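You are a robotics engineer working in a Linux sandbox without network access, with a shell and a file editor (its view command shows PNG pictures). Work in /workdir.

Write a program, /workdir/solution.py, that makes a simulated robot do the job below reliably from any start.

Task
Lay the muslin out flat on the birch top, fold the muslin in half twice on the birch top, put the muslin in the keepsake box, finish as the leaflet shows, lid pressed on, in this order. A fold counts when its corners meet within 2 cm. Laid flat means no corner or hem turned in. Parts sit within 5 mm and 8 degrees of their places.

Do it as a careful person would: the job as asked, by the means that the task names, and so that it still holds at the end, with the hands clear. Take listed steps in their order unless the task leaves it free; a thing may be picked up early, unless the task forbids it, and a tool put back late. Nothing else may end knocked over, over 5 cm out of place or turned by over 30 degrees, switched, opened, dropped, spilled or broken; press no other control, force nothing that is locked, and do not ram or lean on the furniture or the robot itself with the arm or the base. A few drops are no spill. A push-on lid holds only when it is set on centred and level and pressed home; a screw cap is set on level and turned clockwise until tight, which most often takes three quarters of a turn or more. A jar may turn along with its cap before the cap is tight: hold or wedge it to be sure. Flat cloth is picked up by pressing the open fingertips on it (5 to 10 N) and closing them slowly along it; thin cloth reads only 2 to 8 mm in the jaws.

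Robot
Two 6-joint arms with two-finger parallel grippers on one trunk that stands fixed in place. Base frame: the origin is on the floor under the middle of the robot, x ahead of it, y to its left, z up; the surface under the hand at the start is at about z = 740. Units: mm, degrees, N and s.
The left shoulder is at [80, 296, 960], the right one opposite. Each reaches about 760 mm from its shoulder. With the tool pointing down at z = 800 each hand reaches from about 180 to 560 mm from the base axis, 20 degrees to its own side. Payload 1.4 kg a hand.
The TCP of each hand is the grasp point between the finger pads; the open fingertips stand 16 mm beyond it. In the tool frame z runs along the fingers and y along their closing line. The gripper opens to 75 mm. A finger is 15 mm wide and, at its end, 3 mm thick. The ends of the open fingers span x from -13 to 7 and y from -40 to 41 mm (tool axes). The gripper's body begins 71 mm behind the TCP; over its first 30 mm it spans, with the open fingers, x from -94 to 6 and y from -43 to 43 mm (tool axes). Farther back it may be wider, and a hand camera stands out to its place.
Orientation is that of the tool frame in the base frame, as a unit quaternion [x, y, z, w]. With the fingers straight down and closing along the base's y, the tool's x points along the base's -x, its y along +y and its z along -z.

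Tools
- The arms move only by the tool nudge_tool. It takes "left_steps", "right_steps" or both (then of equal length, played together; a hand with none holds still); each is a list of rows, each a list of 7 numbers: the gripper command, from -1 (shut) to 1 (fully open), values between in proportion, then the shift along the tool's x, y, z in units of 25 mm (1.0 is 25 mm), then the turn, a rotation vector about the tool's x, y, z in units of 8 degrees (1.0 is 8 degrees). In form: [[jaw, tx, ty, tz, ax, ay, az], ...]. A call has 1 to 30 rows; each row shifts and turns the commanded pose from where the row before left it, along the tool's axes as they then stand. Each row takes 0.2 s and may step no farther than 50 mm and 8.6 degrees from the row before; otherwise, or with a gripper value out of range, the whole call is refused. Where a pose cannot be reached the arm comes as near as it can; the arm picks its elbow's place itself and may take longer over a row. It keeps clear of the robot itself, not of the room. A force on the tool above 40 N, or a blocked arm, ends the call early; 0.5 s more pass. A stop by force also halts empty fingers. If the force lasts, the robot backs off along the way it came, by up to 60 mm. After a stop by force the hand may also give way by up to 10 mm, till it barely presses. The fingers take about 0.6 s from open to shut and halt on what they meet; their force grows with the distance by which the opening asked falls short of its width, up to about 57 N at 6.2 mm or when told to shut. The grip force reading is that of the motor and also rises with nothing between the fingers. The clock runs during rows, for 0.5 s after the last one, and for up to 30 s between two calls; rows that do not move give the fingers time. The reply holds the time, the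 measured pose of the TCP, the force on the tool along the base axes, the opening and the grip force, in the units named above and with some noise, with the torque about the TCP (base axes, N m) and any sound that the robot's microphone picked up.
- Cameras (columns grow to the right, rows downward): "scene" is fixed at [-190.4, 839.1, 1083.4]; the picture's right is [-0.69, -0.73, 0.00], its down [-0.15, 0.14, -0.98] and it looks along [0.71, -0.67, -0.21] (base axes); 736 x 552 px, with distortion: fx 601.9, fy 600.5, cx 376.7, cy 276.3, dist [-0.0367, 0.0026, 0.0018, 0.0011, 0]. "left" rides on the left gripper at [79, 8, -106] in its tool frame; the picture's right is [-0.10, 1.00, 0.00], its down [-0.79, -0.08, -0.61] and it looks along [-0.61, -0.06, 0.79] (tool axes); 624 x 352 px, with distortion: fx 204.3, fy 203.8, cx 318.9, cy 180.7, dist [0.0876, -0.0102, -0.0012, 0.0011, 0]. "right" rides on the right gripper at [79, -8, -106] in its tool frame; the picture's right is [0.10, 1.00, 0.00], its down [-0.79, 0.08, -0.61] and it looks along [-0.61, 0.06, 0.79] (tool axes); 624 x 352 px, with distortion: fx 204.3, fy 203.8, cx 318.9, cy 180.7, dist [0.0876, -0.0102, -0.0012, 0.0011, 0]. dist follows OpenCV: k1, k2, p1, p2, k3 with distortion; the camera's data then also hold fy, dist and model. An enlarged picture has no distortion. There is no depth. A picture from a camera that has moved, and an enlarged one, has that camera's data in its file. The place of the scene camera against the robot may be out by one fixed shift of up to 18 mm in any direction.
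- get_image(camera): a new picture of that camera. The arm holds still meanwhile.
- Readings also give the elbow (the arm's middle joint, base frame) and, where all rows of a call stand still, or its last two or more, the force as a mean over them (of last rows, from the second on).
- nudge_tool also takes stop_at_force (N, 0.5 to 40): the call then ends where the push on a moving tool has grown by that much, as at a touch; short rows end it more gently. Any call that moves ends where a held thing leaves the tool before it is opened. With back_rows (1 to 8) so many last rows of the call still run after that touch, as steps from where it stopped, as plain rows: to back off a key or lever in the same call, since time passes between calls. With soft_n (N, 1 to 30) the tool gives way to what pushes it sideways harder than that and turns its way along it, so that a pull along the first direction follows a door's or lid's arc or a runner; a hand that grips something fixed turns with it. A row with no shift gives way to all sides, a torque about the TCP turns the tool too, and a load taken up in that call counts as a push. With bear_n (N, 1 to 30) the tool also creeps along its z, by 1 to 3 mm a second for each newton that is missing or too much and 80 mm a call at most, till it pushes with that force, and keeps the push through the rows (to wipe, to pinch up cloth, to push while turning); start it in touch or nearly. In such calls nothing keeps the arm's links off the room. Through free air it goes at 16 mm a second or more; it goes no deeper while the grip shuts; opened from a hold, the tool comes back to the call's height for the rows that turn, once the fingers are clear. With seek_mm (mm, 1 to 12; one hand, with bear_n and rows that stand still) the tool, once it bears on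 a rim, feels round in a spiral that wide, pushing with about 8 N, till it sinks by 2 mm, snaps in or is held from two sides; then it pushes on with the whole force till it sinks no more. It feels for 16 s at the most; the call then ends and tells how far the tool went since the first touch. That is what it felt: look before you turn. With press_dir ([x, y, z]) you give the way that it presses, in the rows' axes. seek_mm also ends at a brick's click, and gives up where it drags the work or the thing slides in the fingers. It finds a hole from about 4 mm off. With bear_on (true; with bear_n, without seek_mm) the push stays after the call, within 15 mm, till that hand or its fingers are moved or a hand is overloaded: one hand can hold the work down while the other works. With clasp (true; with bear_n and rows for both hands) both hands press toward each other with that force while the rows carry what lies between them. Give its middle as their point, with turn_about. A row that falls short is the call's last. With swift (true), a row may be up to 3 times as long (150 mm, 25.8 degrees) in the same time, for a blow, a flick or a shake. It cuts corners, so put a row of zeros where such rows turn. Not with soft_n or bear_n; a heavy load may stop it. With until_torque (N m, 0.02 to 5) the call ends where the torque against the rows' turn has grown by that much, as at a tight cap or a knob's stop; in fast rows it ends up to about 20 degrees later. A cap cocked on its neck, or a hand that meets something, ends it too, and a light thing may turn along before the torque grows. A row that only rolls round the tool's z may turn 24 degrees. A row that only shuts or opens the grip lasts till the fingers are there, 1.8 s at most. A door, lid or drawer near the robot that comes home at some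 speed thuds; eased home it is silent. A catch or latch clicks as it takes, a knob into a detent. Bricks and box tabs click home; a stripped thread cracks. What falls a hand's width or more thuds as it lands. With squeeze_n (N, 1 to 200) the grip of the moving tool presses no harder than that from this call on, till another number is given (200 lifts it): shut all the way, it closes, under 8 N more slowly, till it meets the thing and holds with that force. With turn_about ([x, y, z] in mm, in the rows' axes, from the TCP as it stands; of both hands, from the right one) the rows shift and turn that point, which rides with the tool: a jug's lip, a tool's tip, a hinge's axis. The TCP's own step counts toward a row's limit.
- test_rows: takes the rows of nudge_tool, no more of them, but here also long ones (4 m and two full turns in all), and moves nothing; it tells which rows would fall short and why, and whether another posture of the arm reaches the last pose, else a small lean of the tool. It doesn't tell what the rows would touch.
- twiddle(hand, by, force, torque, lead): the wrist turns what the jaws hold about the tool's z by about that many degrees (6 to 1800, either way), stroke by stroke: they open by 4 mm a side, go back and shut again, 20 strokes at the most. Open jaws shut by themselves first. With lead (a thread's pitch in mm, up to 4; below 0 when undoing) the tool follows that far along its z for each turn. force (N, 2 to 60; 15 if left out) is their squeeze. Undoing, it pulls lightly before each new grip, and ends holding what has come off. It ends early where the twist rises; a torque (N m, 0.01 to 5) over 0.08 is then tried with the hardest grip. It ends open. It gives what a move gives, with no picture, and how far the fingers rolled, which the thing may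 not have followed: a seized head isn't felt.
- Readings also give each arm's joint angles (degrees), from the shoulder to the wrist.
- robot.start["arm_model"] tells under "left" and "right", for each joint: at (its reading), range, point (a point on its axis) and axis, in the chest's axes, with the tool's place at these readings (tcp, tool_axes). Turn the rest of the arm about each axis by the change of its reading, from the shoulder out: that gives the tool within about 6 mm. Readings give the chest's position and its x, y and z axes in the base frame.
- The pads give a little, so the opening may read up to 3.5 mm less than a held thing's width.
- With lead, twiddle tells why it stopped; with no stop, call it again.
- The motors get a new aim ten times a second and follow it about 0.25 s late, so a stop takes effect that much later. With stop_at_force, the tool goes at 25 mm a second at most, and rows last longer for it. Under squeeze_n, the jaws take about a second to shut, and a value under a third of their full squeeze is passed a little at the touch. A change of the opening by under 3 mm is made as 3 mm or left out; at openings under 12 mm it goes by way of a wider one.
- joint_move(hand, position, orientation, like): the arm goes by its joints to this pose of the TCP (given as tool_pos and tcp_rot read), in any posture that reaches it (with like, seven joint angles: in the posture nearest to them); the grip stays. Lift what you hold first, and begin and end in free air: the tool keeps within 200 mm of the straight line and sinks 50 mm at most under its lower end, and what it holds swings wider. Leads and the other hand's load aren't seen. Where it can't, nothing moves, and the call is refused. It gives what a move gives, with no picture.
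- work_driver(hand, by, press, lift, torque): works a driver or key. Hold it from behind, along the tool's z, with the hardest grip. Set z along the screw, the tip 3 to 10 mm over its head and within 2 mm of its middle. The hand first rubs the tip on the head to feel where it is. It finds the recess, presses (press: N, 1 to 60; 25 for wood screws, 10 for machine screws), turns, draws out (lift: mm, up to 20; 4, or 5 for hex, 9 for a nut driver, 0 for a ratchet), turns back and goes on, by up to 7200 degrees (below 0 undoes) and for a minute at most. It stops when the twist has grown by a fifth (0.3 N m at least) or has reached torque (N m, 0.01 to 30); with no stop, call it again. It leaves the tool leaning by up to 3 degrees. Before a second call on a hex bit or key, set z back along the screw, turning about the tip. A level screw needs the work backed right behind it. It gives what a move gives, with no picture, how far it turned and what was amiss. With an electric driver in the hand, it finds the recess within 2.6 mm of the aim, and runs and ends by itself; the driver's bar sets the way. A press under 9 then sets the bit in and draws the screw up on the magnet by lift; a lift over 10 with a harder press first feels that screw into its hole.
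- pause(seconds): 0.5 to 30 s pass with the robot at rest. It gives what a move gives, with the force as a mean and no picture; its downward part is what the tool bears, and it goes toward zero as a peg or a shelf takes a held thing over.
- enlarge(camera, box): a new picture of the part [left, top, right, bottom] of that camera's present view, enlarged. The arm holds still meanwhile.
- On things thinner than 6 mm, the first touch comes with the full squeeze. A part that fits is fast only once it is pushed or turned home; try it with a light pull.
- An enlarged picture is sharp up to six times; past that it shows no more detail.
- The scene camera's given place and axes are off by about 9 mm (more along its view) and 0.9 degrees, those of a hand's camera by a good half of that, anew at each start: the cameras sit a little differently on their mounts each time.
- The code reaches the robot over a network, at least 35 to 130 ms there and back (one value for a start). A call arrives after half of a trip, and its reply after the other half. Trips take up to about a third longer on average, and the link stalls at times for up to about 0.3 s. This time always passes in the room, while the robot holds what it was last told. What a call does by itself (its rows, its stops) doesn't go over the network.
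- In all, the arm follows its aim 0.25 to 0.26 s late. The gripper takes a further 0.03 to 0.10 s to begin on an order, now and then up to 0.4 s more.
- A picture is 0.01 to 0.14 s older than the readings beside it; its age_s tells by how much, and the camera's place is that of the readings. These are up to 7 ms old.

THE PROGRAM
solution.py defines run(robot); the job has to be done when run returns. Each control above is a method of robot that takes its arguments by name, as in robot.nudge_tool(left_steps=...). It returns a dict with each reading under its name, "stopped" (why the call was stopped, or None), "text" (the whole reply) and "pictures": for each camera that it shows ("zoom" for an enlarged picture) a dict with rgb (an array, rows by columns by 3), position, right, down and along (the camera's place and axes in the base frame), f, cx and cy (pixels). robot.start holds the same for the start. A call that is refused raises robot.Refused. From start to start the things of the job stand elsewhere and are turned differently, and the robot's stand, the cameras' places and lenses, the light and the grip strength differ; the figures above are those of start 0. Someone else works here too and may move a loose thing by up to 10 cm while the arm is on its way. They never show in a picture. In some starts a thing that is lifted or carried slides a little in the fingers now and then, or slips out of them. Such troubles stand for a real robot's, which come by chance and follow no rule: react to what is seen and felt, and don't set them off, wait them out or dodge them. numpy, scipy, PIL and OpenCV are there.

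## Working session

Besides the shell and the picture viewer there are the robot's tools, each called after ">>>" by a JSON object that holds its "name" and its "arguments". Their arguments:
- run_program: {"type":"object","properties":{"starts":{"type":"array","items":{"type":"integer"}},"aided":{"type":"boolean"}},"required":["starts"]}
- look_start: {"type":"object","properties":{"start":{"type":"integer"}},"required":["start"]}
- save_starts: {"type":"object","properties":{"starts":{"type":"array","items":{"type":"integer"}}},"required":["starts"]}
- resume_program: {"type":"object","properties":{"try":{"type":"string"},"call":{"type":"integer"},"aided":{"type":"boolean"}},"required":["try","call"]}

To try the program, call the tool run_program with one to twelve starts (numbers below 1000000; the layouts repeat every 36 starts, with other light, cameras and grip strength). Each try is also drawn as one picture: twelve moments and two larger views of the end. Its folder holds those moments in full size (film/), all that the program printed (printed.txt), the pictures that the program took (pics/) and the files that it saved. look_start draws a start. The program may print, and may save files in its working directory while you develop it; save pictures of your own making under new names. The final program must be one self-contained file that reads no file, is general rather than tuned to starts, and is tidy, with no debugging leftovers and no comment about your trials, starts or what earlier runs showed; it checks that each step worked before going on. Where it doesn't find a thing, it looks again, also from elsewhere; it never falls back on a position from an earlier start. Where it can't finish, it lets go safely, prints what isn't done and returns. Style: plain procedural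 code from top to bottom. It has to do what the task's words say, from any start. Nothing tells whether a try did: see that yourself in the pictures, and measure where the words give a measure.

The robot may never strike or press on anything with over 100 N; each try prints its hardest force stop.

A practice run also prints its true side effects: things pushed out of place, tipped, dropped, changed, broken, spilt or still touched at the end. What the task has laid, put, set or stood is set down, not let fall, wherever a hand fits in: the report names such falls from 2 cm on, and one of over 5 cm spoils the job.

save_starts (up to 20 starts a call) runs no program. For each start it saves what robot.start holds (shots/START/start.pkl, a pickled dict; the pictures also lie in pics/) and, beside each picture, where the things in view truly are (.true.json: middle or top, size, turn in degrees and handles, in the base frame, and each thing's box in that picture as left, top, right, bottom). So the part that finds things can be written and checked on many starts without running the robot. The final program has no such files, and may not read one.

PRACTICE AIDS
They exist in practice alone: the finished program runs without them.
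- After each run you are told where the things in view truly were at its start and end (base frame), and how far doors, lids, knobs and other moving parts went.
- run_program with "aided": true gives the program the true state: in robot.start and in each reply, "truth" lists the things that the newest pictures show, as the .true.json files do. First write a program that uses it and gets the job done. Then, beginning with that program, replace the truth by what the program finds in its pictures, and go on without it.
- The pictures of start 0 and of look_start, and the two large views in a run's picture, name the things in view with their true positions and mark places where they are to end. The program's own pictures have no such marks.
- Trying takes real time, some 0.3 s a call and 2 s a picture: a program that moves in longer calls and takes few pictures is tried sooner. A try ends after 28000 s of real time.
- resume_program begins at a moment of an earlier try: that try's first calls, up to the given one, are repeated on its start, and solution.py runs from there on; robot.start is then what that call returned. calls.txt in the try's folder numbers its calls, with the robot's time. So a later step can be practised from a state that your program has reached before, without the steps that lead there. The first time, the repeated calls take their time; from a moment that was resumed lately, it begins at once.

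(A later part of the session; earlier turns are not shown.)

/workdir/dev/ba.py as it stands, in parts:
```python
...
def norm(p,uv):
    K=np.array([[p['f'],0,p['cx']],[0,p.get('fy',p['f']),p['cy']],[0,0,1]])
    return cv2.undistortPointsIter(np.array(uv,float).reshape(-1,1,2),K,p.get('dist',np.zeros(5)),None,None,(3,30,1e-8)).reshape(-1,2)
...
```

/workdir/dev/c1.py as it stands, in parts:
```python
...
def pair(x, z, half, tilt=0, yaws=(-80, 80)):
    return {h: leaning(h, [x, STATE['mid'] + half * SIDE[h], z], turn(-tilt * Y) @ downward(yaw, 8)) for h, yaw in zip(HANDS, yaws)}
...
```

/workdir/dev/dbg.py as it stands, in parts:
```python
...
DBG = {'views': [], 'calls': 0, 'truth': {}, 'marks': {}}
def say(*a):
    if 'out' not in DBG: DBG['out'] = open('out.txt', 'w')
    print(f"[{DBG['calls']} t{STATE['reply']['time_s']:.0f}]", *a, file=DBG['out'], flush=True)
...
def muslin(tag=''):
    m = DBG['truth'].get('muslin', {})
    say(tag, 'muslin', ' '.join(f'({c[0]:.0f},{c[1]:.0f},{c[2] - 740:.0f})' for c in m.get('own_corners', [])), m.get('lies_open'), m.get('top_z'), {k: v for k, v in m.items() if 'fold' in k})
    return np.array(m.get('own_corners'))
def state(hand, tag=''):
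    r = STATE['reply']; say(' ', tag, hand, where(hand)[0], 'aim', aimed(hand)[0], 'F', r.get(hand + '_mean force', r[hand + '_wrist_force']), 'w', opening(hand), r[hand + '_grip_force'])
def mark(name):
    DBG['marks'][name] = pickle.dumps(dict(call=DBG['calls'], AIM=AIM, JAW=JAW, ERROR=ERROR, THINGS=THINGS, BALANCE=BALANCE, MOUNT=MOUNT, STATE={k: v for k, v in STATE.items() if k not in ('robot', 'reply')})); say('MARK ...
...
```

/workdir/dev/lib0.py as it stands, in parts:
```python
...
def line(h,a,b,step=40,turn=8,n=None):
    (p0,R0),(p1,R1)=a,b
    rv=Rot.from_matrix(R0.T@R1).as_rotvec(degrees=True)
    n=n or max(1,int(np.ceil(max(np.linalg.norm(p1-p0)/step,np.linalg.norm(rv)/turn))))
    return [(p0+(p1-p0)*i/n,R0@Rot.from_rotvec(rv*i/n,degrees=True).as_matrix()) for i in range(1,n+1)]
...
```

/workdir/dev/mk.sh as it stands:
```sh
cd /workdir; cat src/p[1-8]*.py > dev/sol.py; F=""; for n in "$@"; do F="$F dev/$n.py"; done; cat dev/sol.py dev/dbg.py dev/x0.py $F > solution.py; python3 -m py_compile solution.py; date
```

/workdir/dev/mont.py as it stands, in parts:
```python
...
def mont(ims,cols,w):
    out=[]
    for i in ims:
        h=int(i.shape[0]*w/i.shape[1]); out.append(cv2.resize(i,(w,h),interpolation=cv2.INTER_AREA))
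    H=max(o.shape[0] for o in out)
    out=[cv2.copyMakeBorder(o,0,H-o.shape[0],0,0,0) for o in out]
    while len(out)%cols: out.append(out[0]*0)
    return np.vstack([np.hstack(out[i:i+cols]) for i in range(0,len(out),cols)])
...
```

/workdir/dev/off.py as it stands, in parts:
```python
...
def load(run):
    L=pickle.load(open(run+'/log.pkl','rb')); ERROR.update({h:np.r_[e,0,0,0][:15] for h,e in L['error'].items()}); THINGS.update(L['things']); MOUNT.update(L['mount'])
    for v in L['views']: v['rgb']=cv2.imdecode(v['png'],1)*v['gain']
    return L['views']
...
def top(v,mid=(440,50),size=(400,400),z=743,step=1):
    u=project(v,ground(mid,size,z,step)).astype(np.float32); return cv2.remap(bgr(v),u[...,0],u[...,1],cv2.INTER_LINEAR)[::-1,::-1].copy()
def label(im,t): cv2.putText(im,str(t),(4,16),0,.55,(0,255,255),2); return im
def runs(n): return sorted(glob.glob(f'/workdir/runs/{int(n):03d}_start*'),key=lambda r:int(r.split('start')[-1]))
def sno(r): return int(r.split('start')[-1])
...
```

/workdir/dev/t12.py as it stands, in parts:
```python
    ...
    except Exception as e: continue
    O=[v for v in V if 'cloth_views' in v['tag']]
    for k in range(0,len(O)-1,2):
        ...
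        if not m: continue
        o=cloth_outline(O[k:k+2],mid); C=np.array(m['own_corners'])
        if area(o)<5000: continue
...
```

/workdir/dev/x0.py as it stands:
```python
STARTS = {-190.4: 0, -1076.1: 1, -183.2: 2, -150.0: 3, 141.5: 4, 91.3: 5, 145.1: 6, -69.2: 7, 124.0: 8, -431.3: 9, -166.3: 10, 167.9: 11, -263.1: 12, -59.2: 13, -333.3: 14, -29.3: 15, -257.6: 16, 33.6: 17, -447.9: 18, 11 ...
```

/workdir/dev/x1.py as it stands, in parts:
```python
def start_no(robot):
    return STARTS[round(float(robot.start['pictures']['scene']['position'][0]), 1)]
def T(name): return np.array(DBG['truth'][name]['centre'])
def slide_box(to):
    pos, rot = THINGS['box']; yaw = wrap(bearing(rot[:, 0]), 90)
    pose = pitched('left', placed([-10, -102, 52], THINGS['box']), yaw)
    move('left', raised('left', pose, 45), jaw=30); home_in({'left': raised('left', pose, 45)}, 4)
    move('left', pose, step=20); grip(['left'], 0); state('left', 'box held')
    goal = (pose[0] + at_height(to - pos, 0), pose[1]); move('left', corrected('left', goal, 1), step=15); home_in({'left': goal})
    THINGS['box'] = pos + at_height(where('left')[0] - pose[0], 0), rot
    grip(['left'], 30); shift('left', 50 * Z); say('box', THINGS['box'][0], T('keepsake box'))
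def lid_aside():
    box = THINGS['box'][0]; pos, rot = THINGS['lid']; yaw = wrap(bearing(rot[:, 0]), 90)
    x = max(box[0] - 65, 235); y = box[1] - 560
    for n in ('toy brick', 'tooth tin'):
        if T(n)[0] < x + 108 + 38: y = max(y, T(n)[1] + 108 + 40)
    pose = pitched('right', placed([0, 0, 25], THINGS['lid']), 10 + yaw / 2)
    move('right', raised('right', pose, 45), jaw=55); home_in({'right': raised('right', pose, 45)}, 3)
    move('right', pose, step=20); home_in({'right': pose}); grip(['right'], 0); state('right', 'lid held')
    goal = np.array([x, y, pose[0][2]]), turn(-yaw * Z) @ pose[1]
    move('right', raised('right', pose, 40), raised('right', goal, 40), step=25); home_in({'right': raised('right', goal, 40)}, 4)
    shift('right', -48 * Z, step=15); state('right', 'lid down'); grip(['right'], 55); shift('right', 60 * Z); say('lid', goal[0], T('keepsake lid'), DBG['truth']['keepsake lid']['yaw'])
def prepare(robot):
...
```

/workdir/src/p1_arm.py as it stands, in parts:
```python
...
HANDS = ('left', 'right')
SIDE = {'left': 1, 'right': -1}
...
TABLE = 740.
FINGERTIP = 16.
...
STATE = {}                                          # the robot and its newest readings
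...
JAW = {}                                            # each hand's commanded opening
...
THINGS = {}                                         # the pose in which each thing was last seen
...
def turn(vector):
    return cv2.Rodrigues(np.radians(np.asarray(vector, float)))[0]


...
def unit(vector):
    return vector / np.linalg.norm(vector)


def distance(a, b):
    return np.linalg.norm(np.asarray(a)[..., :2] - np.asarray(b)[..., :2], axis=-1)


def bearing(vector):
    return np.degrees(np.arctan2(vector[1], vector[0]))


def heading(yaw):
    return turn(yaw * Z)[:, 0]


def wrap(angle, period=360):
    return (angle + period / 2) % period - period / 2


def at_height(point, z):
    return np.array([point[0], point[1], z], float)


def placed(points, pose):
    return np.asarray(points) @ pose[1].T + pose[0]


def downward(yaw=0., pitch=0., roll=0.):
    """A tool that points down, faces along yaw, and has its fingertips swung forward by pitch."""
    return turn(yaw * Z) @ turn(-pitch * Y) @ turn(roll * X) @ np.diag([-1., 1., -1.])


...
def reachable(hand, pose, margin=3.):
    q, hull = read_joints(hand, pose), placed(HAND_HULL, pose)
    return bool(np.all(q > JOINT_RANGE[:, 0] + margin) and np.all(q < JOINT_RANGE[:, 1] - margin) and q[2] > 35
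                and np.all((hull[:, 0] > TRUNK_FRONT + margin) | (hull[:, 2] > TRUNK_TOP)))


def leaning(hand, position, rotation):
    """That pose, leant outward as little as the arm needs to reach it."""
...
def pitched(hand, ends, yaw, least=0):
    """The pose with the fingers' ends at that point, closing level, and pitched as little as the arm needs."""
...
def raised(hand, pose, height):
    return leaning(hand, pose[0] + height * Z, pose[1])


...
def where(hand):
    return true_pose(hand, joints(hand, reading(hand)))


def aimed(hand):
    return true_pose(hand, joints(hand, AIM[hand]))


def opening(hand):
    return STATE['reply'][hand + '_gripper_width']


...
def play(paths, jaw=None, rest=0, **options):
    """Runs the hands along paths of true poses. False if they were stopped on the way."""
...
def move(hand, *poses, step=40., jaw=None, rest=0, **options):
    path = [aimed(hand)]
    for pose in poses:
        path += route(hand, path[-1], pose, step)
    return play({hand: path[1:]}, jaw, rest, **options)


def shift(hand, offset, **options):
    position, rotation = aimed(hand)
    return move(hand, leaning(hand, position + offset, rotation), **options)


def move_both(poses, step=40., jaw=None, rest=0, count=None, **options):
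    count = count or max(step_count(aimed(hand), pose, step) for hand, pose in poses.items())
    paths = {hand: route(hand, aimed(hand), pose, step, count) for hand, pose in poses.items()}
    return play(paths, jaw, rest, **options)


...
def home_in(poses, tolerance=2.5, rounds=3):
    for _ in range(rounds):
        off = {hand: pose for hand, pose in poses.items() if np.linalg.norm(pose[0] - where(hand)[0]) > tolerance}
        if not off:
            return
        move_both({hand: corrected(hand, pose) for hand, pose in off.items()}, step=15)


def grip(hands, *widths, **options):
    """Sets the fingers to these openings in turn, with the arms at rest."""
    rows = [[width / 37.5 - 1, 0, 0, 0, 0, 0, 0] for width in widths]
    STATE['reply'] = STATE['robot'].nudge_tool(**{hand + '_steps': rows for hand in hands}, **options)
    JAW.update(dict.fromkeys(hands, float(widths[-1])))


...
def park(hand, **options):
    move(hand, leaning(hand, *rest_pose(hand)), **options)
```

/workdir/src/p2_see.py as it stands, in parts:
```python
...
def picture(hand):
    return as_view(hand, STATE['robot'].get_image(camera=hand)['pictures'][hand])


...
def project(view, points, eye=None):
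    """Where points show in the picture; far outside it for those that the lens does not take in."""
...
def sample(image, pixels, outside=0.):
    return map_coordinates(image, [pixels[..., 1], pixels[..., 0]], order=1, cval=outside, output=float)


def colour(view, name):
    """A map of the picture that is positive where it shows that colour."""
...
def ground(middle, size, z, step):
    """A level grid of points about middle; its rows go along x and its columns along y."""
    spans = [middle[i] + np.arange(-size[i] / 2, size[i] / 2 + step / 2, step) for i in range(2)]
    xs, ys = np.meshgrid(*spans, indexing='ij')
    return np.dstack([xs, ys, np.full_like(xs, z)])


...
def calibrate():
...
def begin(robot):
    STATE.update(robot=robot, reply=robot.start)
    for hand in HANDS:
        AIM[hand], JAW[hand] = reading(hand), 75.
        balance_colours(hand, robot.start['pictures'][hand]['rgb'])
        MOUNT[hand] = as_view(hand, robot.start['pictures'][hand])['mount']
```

View /workdir/dev/a.png

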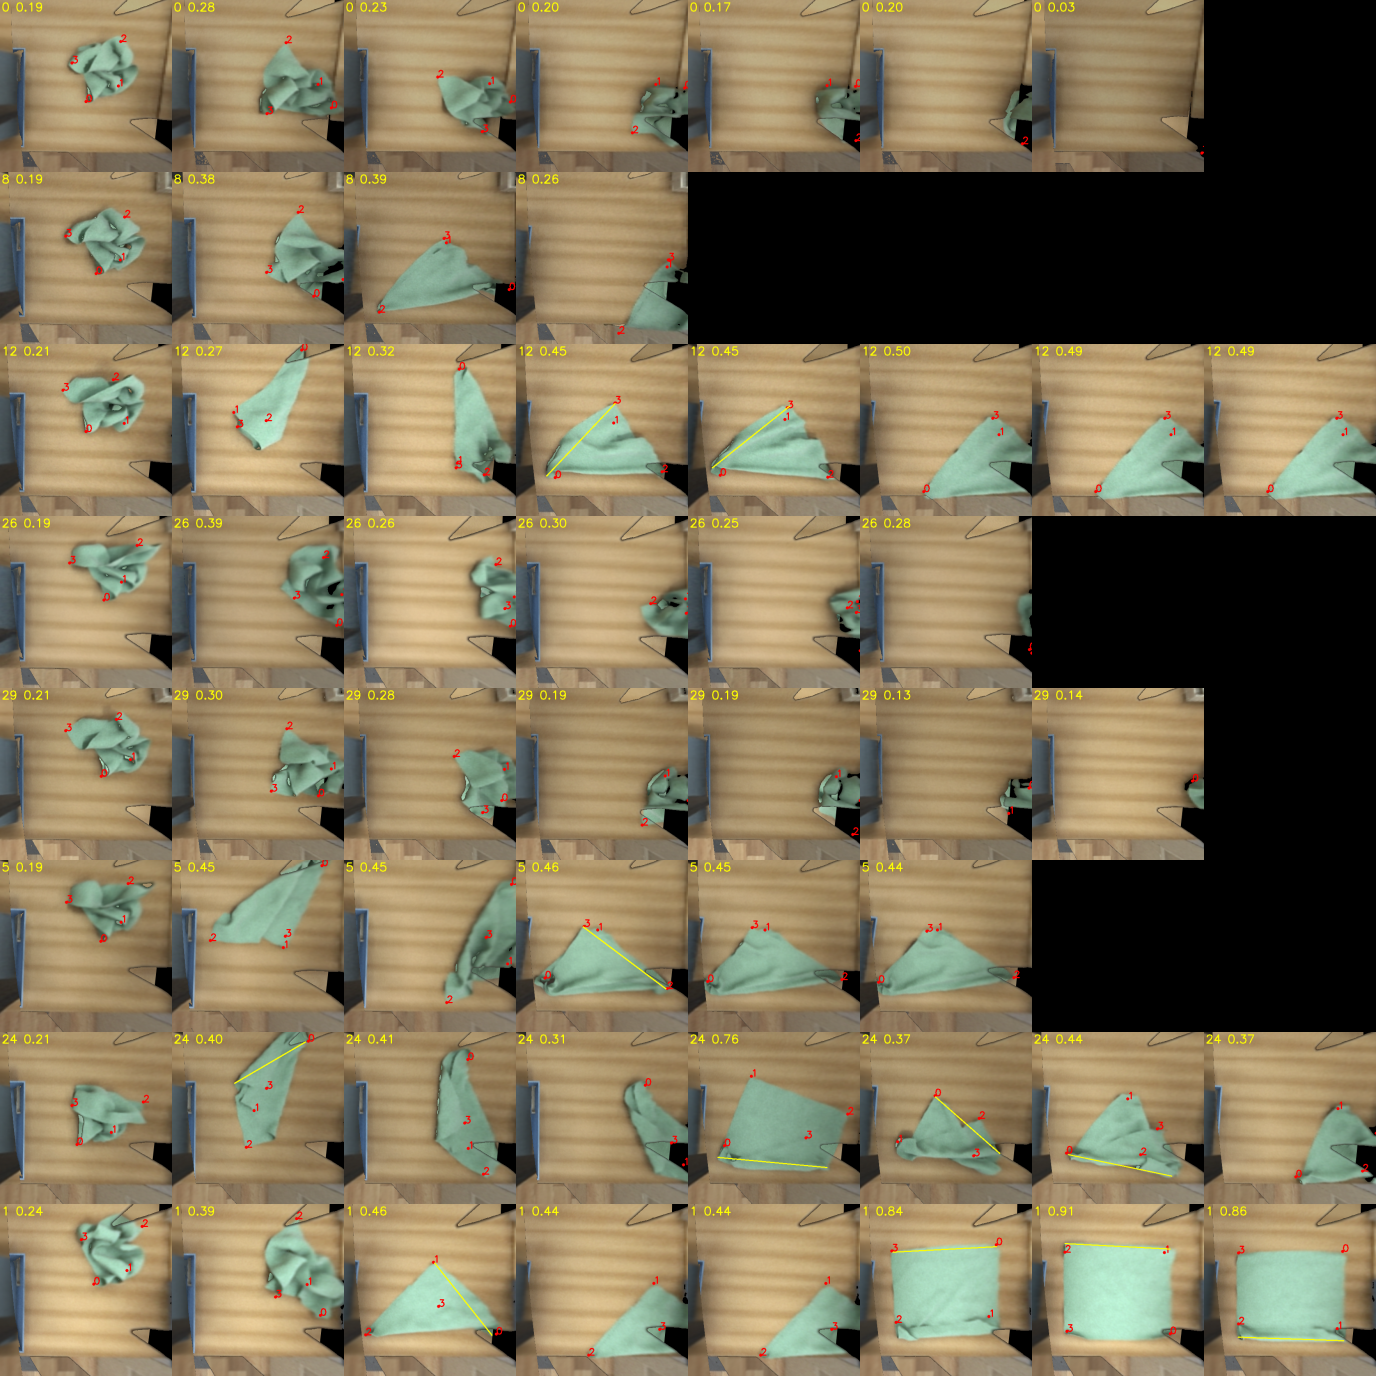

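```bash
cd /workdir
cat > src/p3_cloth.py <<'E'


# ---------------------------------------------------------------- room for the hands

MUSLIN = 271.
RING = np.array([[-44, 0, 0] + 50 * heading(a) for a in range(0, 360, 30)])
HAND_SHAPE = np.vstack([RING - z * Z for z in (71, 120, 166)]
                       + [[[x, y, z] for x in (55, 100) for y in (-28, 28) for z in (-95, -125)]]
                       + [[[0, y, z] for y in (-30, 30) for z in (FINGERTIP, -12, -40)]])
OBSTACLES = (('box', 104, 70), ('lid', 108, 20), ('lid', 20, 48))


def clear(pose, margin=10):
    """Whether a hand in that pose stays off the box and the lid."""
    for name, half, height in OBSTACLES:
        local = (placed(HAND_SHAPE, pose) - THINGS[name][0]) @ THINGS[name][1]
        if np.any((abs(local[:, :2]).max(1) < half + margin) & (local[:, 2] < height + margin)):
            return False
    return True


def apart(poses):
    left, right = (placed(HAND_SHAPE, poses[hand]) for hand in HANDS)
    return np.linalg.norm(left[:, None] - right, axis=-1).min() > 36


def lane(forward=0., left=0., z=TABLE):
    """A point of the free lane between box and lid, measured from the middle of its near end."""
    return at_height(STATE['lane'] + [forward, left, 0], z)


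# ---------------------------------------------------------------- seeing the muslin

def muslin_outline(views, middle):
    """Points 2 mm apart round the part of the table that some view shows green and none shows bare."""
    grid = ground(middle, (640, 840), TABLE + 2, 1.5)
    pixels = [project(view, grid) for view in views]
    green, wood = (np.any([sample(colour(view, name), at) > 0 for view, at in zip(views, pixels)], 0)
                   for name in ('green', 'wood'))
    mask = cv2.morphologyEx(np.uint8(green & ~wood), cv2.MORPH_OPEN, np.ones((3, 3), np.uint8))
    contours = cv2.findContours(mask, cv2.RETR_EXTERNAL, cv2.CHAIN_APPROX_NONE)[0]
    if not contours or max(map(cv2.contourArea, contours)) < 1500:
        return None
    cells = max(contours, key=cv2.contourArea)[:, 0]
    points = grid[cells[:, 1], cells[:, 0], :2]
    points = (points + np.roll(points, 1, 0) + np.roll(points, -1, 0)) / 3
    run = np.r_[0, np.cumsum(distance(points[1:], points[:-1]))]
    along = np.arange(0, run[-1], 2)
    return np.stack([np.interp(along, run, points[:, 0]), np.interp(along, run, points[:, 1]), 0 * along + TABLE], 1)


def see_muslin():
    for height, aside in ((1020, 150), (1100, 260)):
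        move_both({hand: leaning(hand, lane(120, aside * SIDE[hand], height), downward(-80 * SIDE[hand], 12))
                   for hand in HANDS}, jaw=75, rest=2)
        views = [picture(hand) for hand in HANDS]
        edge = muslin_outline(views, lane(120))
        if edge is not None:
            return views, edge
    raise RuntimeError('the muslin is not to be seen')


def spread(edge):
    """The share of the muslin's area that its outline covers."""
    return cv2.contourArea(np.float32(edge[:, :2])) / MUSLIN ** 2


def tips(views, edge):
    """The outline's tips: place, way inward, and doubt that it is a free corner, which is sharp and unshaded."""
    def angles(steps):
        a, b = ((np.roll(edge, s, 0) - edge)[:, :2] @ [1, 1j] for s in (steps, -steps))
        return np.degrees(np.angle(a / b)) % 360, np.angle(a / abs(a) + b / abs(b), deg=True)

    (wide, inward), (fine, _) = angles(15), angles(5)
    if np.mean(wide) > 180:
        wide, fine = 360 - wide, 360 - fine
    sharpest = np.min([np.roll(wide + fine, s) for s in range(-12, 13)], 0)
    grid = ground(edge.mean(0), (460, 460), TABLE + 2, 2.)
    mask = cv2.fillPoly(np.zeros(grid.shape[:2], np.uint8), [np.int32((edge - grid[0, 0])[:, 1::-1] / 2 + .5)], 1)
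    inside = grid[cv2.erode(mask, np.ones((5, 5), np.uint8)) > 0]
    levels = [sample(view['rgb'][..., 1], project(view, inside)) for view in views]
    light = np.min([level / (np.percentile(level, 70) + .01) for level in levels], 0)
    found = []
    for i in np.nonzero((wide + fine == sharpest) & (wide < 140))[0]:
        shade = 1 - np.percentile(np.r_[light[distance(inside, edge[i]) < 40], 1], 5)
        doubt = max(wide[i] - 95, 0) / 20 + max(fine[i] - 120, 0) / 30 + 3 * np.clip(shade - .1, 0, .5)
        found.append((edge[i], heading(inward[i]), doubt))
    return found


def rectangle(edge):
    """The outline's enclosing rectangle: its pose, its length and width, and the outline's four corners."""
    middle, size, yaw = cv2.minAreaRect(np.float32(edge[:, :2]))
    size = np.array(size if abs(wrap(yaw, 180)) < 45 else size[::-1])
    pose = at_height(middle, TABLE), turn(wrap(yaw, 90) * Z)
    corners = {(end, hand): edge[np.argmax(edge @ pose[1] @ [end, SIDE[hand], 0])] for end in (-1, 1) for hand in HANDS}
    return pose, size, corners


def corner_gaps(edge):
    pose, size, corners = rectangle(edge)
    return np.array([distance(point, placed([end * size[0] / 2, SIDE[hand] * size[1] / 2, 0], pose))
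                     for (end, hand), point in corners.items()])


def lies_flat(edge):
    _, size, _ = rectangle(edge)
    return spread(edge) > .96 and size.min() > MUSLIN - 6 and corner_gaps(edge).max() < 13


# ---------------------------------------------------------------- handling the muslin

PINCH = 38.


def pinch_pose(hand, spot, yaw, pitch):
    rotation = downward(yaw, pitch)
    pose = spot - rotation @ [min(pitch, 5), 0, FINGERTIP], rotation
    fits = reachable(hand, pose, 5) and reachable(hand, (pose[0] + 25 * Z, rotation), 2) and clear(pose)
    return pose if fits else None


def pair_poses(ends):
    """Poses in which the hands face each other and pinch two tips, so that the pleats run from one to the other."""
    spots, yaws = {}, {}
    for hand, other in zip(HANDS, HANDS[::-1]):
        way = unit(ends[other][0] - ends[hand][0])
        spots[hand], yaws[hand] = ends[hand][0] + 9 * ends[hand][1] + 9 * way, bearing(way)
    for splay in (10, 30, 50):
        options = {hand: [pinch_pose(hand, spots[hand], yaws[hand] + splay * SIDE[hand], pitch)
                          for pitch in range(8, 45, 6)] for hand in HANDS}
        for i, j in sorted(np.ndindex(7, 7), key=lambda ij: ij[0] ** 2 + ij[1] ** 2):
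            poses = {'left': options['left'][i], 'right': options['right'][j]}
            if all(poses.values()) and apart(poses):
                return poses
    return None


def holding(hand):
    return JAW[hand] == 0 and opening(hand) > .5


def lift(hands, height, **options):
    return move_both({hand: raised(hand, aimed(hand), height) for hand in hands}, **options)


def pinch(poses):
    """Presses the open fingertips on the cloth and closes them slowly along it. True if every hand holds some."""
    move_both({hand: raised(hand, pose, 100) for hand, pose in poses.items()}, jaw=PINCH)
    near = {hand: (pose[0] + 14 * Z, pose[1]) for hand, pose in poses.items()}
    if not move_both(near, step=25):
        return False
    home_in(near, 2.5, 2)
    lift(poses, -26, step=6)
    shut_slowly(poses)
    lift(poses, 26, step=12)
    return all(holding(hand) for hand in poses)


def let_go(hands):
    grip(hands, 75)
    lift(hands, 110, step=30)


def abreast(middle, half, axis=90.):
    """Poses of the hands facing each other across middle, leant back if they stand close."""
    pitch = np.clip((112 - half) * .55, 8, 40)
    return {hand: leaning(hand, middle + SIDE[hand] * half * heading(axis), downward(axis - 90 - 80 * SIDE[hand], pitch))
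            for hand in HANDS}


def glide(poses, **options):
    return play({hand: [pair[hand] for pair in poses] for hand in HANDS}, **options)


def span():
    return distance(where('left')[0], where('right')[0])


def hang():
    """Lifts the muslin and draws the hands apart until it is taut between them. Gives half of their distance."""
    left, right = (aimed(hand)[0] for hand in HANDS)
    half, axis = min(span() / 2, 112), bearing(left - right)
    start, end = at_height((left + right) / 2, 870), lane(170, 0, 1030)
    lift(HANDS, 60)
    move_both(abreast(start, half, np.clip(axis, 30, 150)))
    glide([abreast(start + part * (end - start), half, axis + (90 - axis) * max(part, .3))
           for part in np.linspace(0, 1, 8)[1:]], rest=1)
    slack_then = 2 * half - span()
    while half < 138 and 2 * half - span() < 14 + min(slack_then, 0) and all(map(holding, HANDS)):
        half += 6
        move_both(abreast(end, half))
    return span() / 2 + 2


def sweep(way):
    """Opens the fingers just above the cloth and draws them on, so that they stroke the pinched hem flat."""
    hands = list(way)
    grip(hands, 24)
    move_both({hand: leaning(hand, aimed(hand)[0] + way[hand], aimed(hand)[1]) for hand in hands}, step=12)
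    lift(hands, 110, step=30, jaw=75)


def lay(half):
    """Lets the hanging muslin down while the hands draw it toward the robot."""
    glide([abreast(lane(x, 0, z), half) for x, z in STATE['profile']])
    poses = abreast(lane(20, 0, TABLE + FINGERTIP + 5), half)
    move_both(poses, step=15)
    home_in(poses, 3, 1)
    sweep({hand: np.array([-42., 5 * SIDE[hand], 0]) for hand in HANDS})


def best_pair(views, edge, dice):
    """Pinch poses on the two tips that most likely are neighbouring corners."""
    found, options = tips(views, edge), []
    for left in found:
        for right in found:
            gap = left[0] - right[0]
            length = np.linalg.norm(gap)
            if length < 70 or abs(bearing(gap) - 90) > 75:
                continue
            across = np.cross(edge - left[0], gap)[:, 2] / length
            cost = (left[2] + right[2] + min(across.max(), -across.min()) / 30 + abs(bearing(gap) - 90) / 90
                    + min(abs(length - 262) / 35, 2.5) + (length > 295) * 2 + dice())
            options.append((cost, {'left': left, 'right': right}))
    for _, ends in sorted(options, key=lambda option: option[0]):
        poses = pair_poses(ends)
        if poses:
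            return poses
    return None


def drop_in_lane(hand):
    """Carries what one hand holds of the muslin over the lane and lets it down there."""
    rotation = downward(-40 * SIDE[hand])
    lift([hand], 150)
    move(hand, *(leaning(hand, lane(x, y * SIDE[hand], z), rotation)
                 for x, y, z in ((200, 0, 1100), (220, -30, 1020), (160, 20, 900), (60, 70, 790))), step=30)
    let_go([hand])


def fetch_muslin(views, edge):
    """Takes the muslin by one tip and brings it into the lane."""
    for point, inward, _ in sorted(tips(views, edge), key=lambda tip: tip[2] + distance(tip[0], lane(130)) / 100):
        hand = HANDS[int(point[1] < lane()[1])]
        for pitch, yaw in np.ndindex(4, 4):
            pose = pinch_pose(hand, point + 14 * inward, SIDE[hand] * (-70 + 40 * yaw), 12 * pitch)
            if pose:
                park(HANDS[hand == 'left'])
                return drop_in_lane(hand) if pinch({hand: pose}) else let_go([hand])
    raise RuntimeError('the muslin lies out of reach')


def shake_out(poses):
    if not pinch(poses):
        return let_go(HANDS)
    half = hang()
    held = [hand for hand in HANDS if holding(hand)]
    if len(held) == 2:
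        lay(half)
    elif held:
        park(HANDS[held[0] == 'left'], jaw=75)
        drop_in_lane(held[0])
E
cat > dev/c2.py <<'E'
PROFILES = [
    [(200, 1030), (240, 1030), (280, 1030), (320, 1028), (335, 1025), (335, 1025), (335, 1025), (305, 1005), (275, 985), (240, 967), (205, 950), (170, 930), (135, 900), (105, 868), (75, 833), (50, 800), (32, 775)],
    [(170, 1030), (215, 1030), (262, 1030), (300, 1025), (262, 1005), (225, 978), (190, 948), (155, 917), (122, 885), (90, 852), (60, 817), (35, 780)]]
def shut_slowly(hands):
    v = STATE['shut']; t = STATE['reply']['time_s']
    say('  down', [(h, where(h)[0][2].round(1), STATE['reply'][h + '_wrist_force'][2]) for h in hands])
    if v == 0: grip(hands, 30, 22, 14, 0)
    elif v == 1: grip(hands, 0, squeeze_n=50)
    else: grip(hands, 0)
    say('  shut', v, 'dt %.1f' % (STATE['reply']['time_s'] - t), [(opening(h), STATE['reply'][h + '_grip_force']) for h in hands])
def grips(): return [(opening(h), STATE['reply'][h + '_grip_force']) for h in HANDS]
_hang = hang
def hang():
    say('  lifted', grips()); half = _hang(); say('  span %.0f' % span(), grips()); muslin('hang'); return half
_sweep = sweep
def sweep(way):
    muslin('laid'); say('  tcp', *[where(h)[0] for h in way]); _sweep(way)
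def look(tag):
    views, edge = see_muslin(); muslin('look ' + tag)
    say('   area %.2f' % spread(edge), 'size', rectangle(edge)[1], 'gaps', corner_gaps(edge), 'tips', [(t[0][:2].round().tolist(), round(t[2], 1)) for t in tips(views, edge)]); return views, edge
def fold_once(edge):
    pose, size, C = rectangle(edge); forward, left = pose[1][:, 0], pose[1][:, 1]
    poses = pair_poses({h: (C[1, h], -unit(forward + SIDE[h] * left)) for h in HANDS})
    if not poses or not pinch(poses): let_go(HANDS); return False
    muslin('f1 pinched'); half = span() / 2; near = (C[-1, 'left'] + C[-1, 'right']) / 2; axis = bearing(C[-1, 'left'] - C[-1, 'right'])
    far = (where('left')[0] + where('right')[0]) / 2; goal = near + 22 * heading(axis - 90)
    glide([abreast(at_height(far + f * (goal - far), TABLE + FINGERTIP + z), half + 2, axis) for f, z in ((.04, 30), (.13, 52), (.25, 72), (.38, 84), (.5, 88), (.62, 82), (.75, 65), (.86, 45), (.95, 25))])
    end = abreast(at_height(goal, TABLE + FINGERTIP + 7), half + 2, axis); move_both(end, step=15); home_in(end, 2, 2)
    sweep({h: -42 * heading(axis - 90) + 4 * SIDE[h] * heading(axis) for h in HANDS}); return True
def fold_twice(edge):
    pose, size, C = rectangle(edge); forward, left = pose[1][:, 0], pose[1][:, 1]; yaw = bearing(forward); h = 'left'
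    a = placed([-8, -size[1] / 2 + 8, 0], pose); goal = placed([-8, size[1] / 2 - 24, 0], pose)
    p = next(filter(None, (pinch_pose(h, a, yaw, k) for k in range(0, 40, 5))), None)
    park('right')
    if not p or not pinch({h: p}): let_go([h]); return False
    muslin('f2 pinched'); off = at_height(p[0] - a, 0); a = where(h)[0]; goal = goal + off
    play({h: [leaning(h, at_height(a + f * (goal - a), TABLE + FINGERTIP + z), p[1]) for f, z in ((.04, 30), (.13, 52), (.25, 72), (.38, 84), (.5, 88), (.62, 82), (.75, 65), (.86, 45), (.95, 28))]})
    end = {h: leaning(h, at_height(goal, TABLE + FINGERTIP + 10), p[1])}; move_both(end, step=15); home_in(end, 2, 2)
    sweep({h: 42 * left}); return True
def lid_aside():
    box = THINGS['box'][0]; pos, rot = THINGS['lid']; yaw = wrap(bearing(rot[:, 0]), 90)
    x = max(box[0] - 65, 235); y = box[1] - 560
    for n in ('toy brick', 'tooth tin'):
        if T(n)[0] < x + 108 + 38: y = max(y, T(n)[1] + 108 + 40)
    pose = pitched('right', placed([0, 0, 25], THINGS['lid']), (10 + yaw / 2) if x > 290 else 82 + yaw)
    move('right', raised('right', pose, 45), jaw=55); home_in({'right': raised('right', pose, 45)}, 3)
    move('right', pose, step=20); home_in({'right': pose}); grip(['right'], 0); state('right', 'lid held')
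    goal = np.array([x, y, pose[0][2]]), turn(-yaw * Z) @ pose[1]
    move('right', raised('right', pose, 40), raised('right', goal, 40), step=25); home_in({'right': raised('right', goal, 40)}, 4)
    shift('right', -48 * Z, step=15); state('right', 'lid down'); grip(['right'], 55); shift('right', 60 * Z); say('lid', goal[0], T('keepsake lid'), DBG['truth']['keepsake lid']['yaw'])
    THINGS['lid'] = at_height(goal[0], 746), np.eye(3)
def prepare(robot):
    begin(robot); calibrate(); STATE['home'] = THINGS['box']; b = THINGS['box'][0]
    STATE['lane'] = np.array([max(b[0] - 105, 252), b[1] - 228, TABLE])
    lid_aside(); park('right'); slide_box(b + 55 * Y); park('left')
E
cat > dev/e11.py <<'E'
def main(robot):
    s = start_no(robot); prepare(robot); i = [0, 8, 12, 22, 26, 31, 29, 1, 5, 15, 33, 24].index(s)
    rng = np.random.default_rng(s); stale = 0; best = 0
    for n in range(11):
        STATE['shut'] = (i + n) % 3; STATE['profile'] = PROFILES[(i // 3 + n // 2) % 2]
        views, edge = look(str(n)); say('variant shut', STATE['shut'], 'profile', (i // 3 + n // 2) % 2)
        try:
            if lies_flat(edge) or (n > 4 and spread(edge) > .93 and corner_gaps(edge).max() < 20):
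                say('FLAT'); mark(f'flat{n}')
                if fold_once(edge):
                    views, edge = look('fold1'); mark(f'once{n}')
                    if fold_twice(edge): look('fold2'); mark(f'twice{n}'); break
                continue
            stale = 0 if spread(edge) > best + .05 else stale + 1; best = spread(edge)
            poses = best_pair(views, edge, lambda: rng.random() * stale)
            if poses: say('pair', *[(p[0], round(bearing(-p[1][:, 0])), round(np.degrees(np.arccos(-p[1][2, 2])))) for p in poses.values()]); shake_out(poses)
            else: say('fetch'); fetch_muslin(views, edge)
        except RuntimeError as e:
            say('ERR', e); let_go(HANDS)
    else: look('end')
E
bash dev/mk.sh x1 c2 e11
cd dev; cat > t14.py <<'E'
from off import *
import time
ims=[]
for r in runs(16):
    V=load(r); st=pickle.load(open(r+'/log.pkl','rb'))['state']; O=[v for v in V if 'cloth_views' in v['tag']]
    if not O: continue
    STATE['lane']=np.array([st['near']-15,st['mid'],740]); THINGS['lid']=(O[0]['truth']['keepsake lid']['centre']-np.array([0,0,23]),np.eye(3))
    t=time.time(); e=muslin_outline(O[:2],lane(120)); P=best_pair(O[:2],e,lambda:0); 
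    C=np.array(O[0]['truth']['muslin']['own_corners']); mid=C[:,:2].mean(0)
    im=cv2.resize(top(O[1],mid,(260,260),745),None,fx=1.3,fy=1.3); px=lambda p:(int(1.3*(130-(p[1]-mid[1]))),int(1.3*(130-(p[0]-mid[0]))))
    cv2.polylines(im,[np.int32([px(p) for p in e])],True,(255,255,255))
    for j,c in enumerate(C): cv2.circle(im,px(c),3,(0,0,255),-1); cv2.putText(im,str(j),px(c),0,.6,(0,0,255),2)
    for p,_,d in tips(O[:2],e): cv2.circle(im,px(p),3,(255,0,0),-1); cv2.putText(im,'%.1f'%d,np.add(px(p),(4,14)),0,.5,(255,0,0),2)
    if P:
        for p in P.values(): cv2.line(im,px(placed([0,-19,16],p)),px(placed([0,19,16],p)),(0,255,255),2)
        print(sno(r),round(time.time()-t,1),[(round(bearing(-p[1][:, 0])), round(np.degrees(np.arccos(-p[1][2, 2])))) for p in P.values()])
    ims.append(label(im,sno(r)))
cv2.imwrite('a.png',mont(ims,4,340))
E
OMP_NUM_THREADS=1 python3 t14.py
```

```text
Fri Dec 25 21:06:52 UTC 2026
0 0.1 [(-58, 26), (102, 38)]
1 0.1 [(11, 8), (91, 32)]
5 0.1 [(-105, 38), (15, 44)]
8 0.1 [(-26, 38), (94, 44)]
12 0.1 [(-118, 32), (2, 44)]
22 0.1 [(-38, 38), (82, 38)]
24 0.1 [(-95, 14), (65, 32)]
26 0.1 [(-126, 32), (34, 44)]
29 0.1 [(-125, 32), (35, 32)]
31 0.1 [(-72, 20), (88, 38)]
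```

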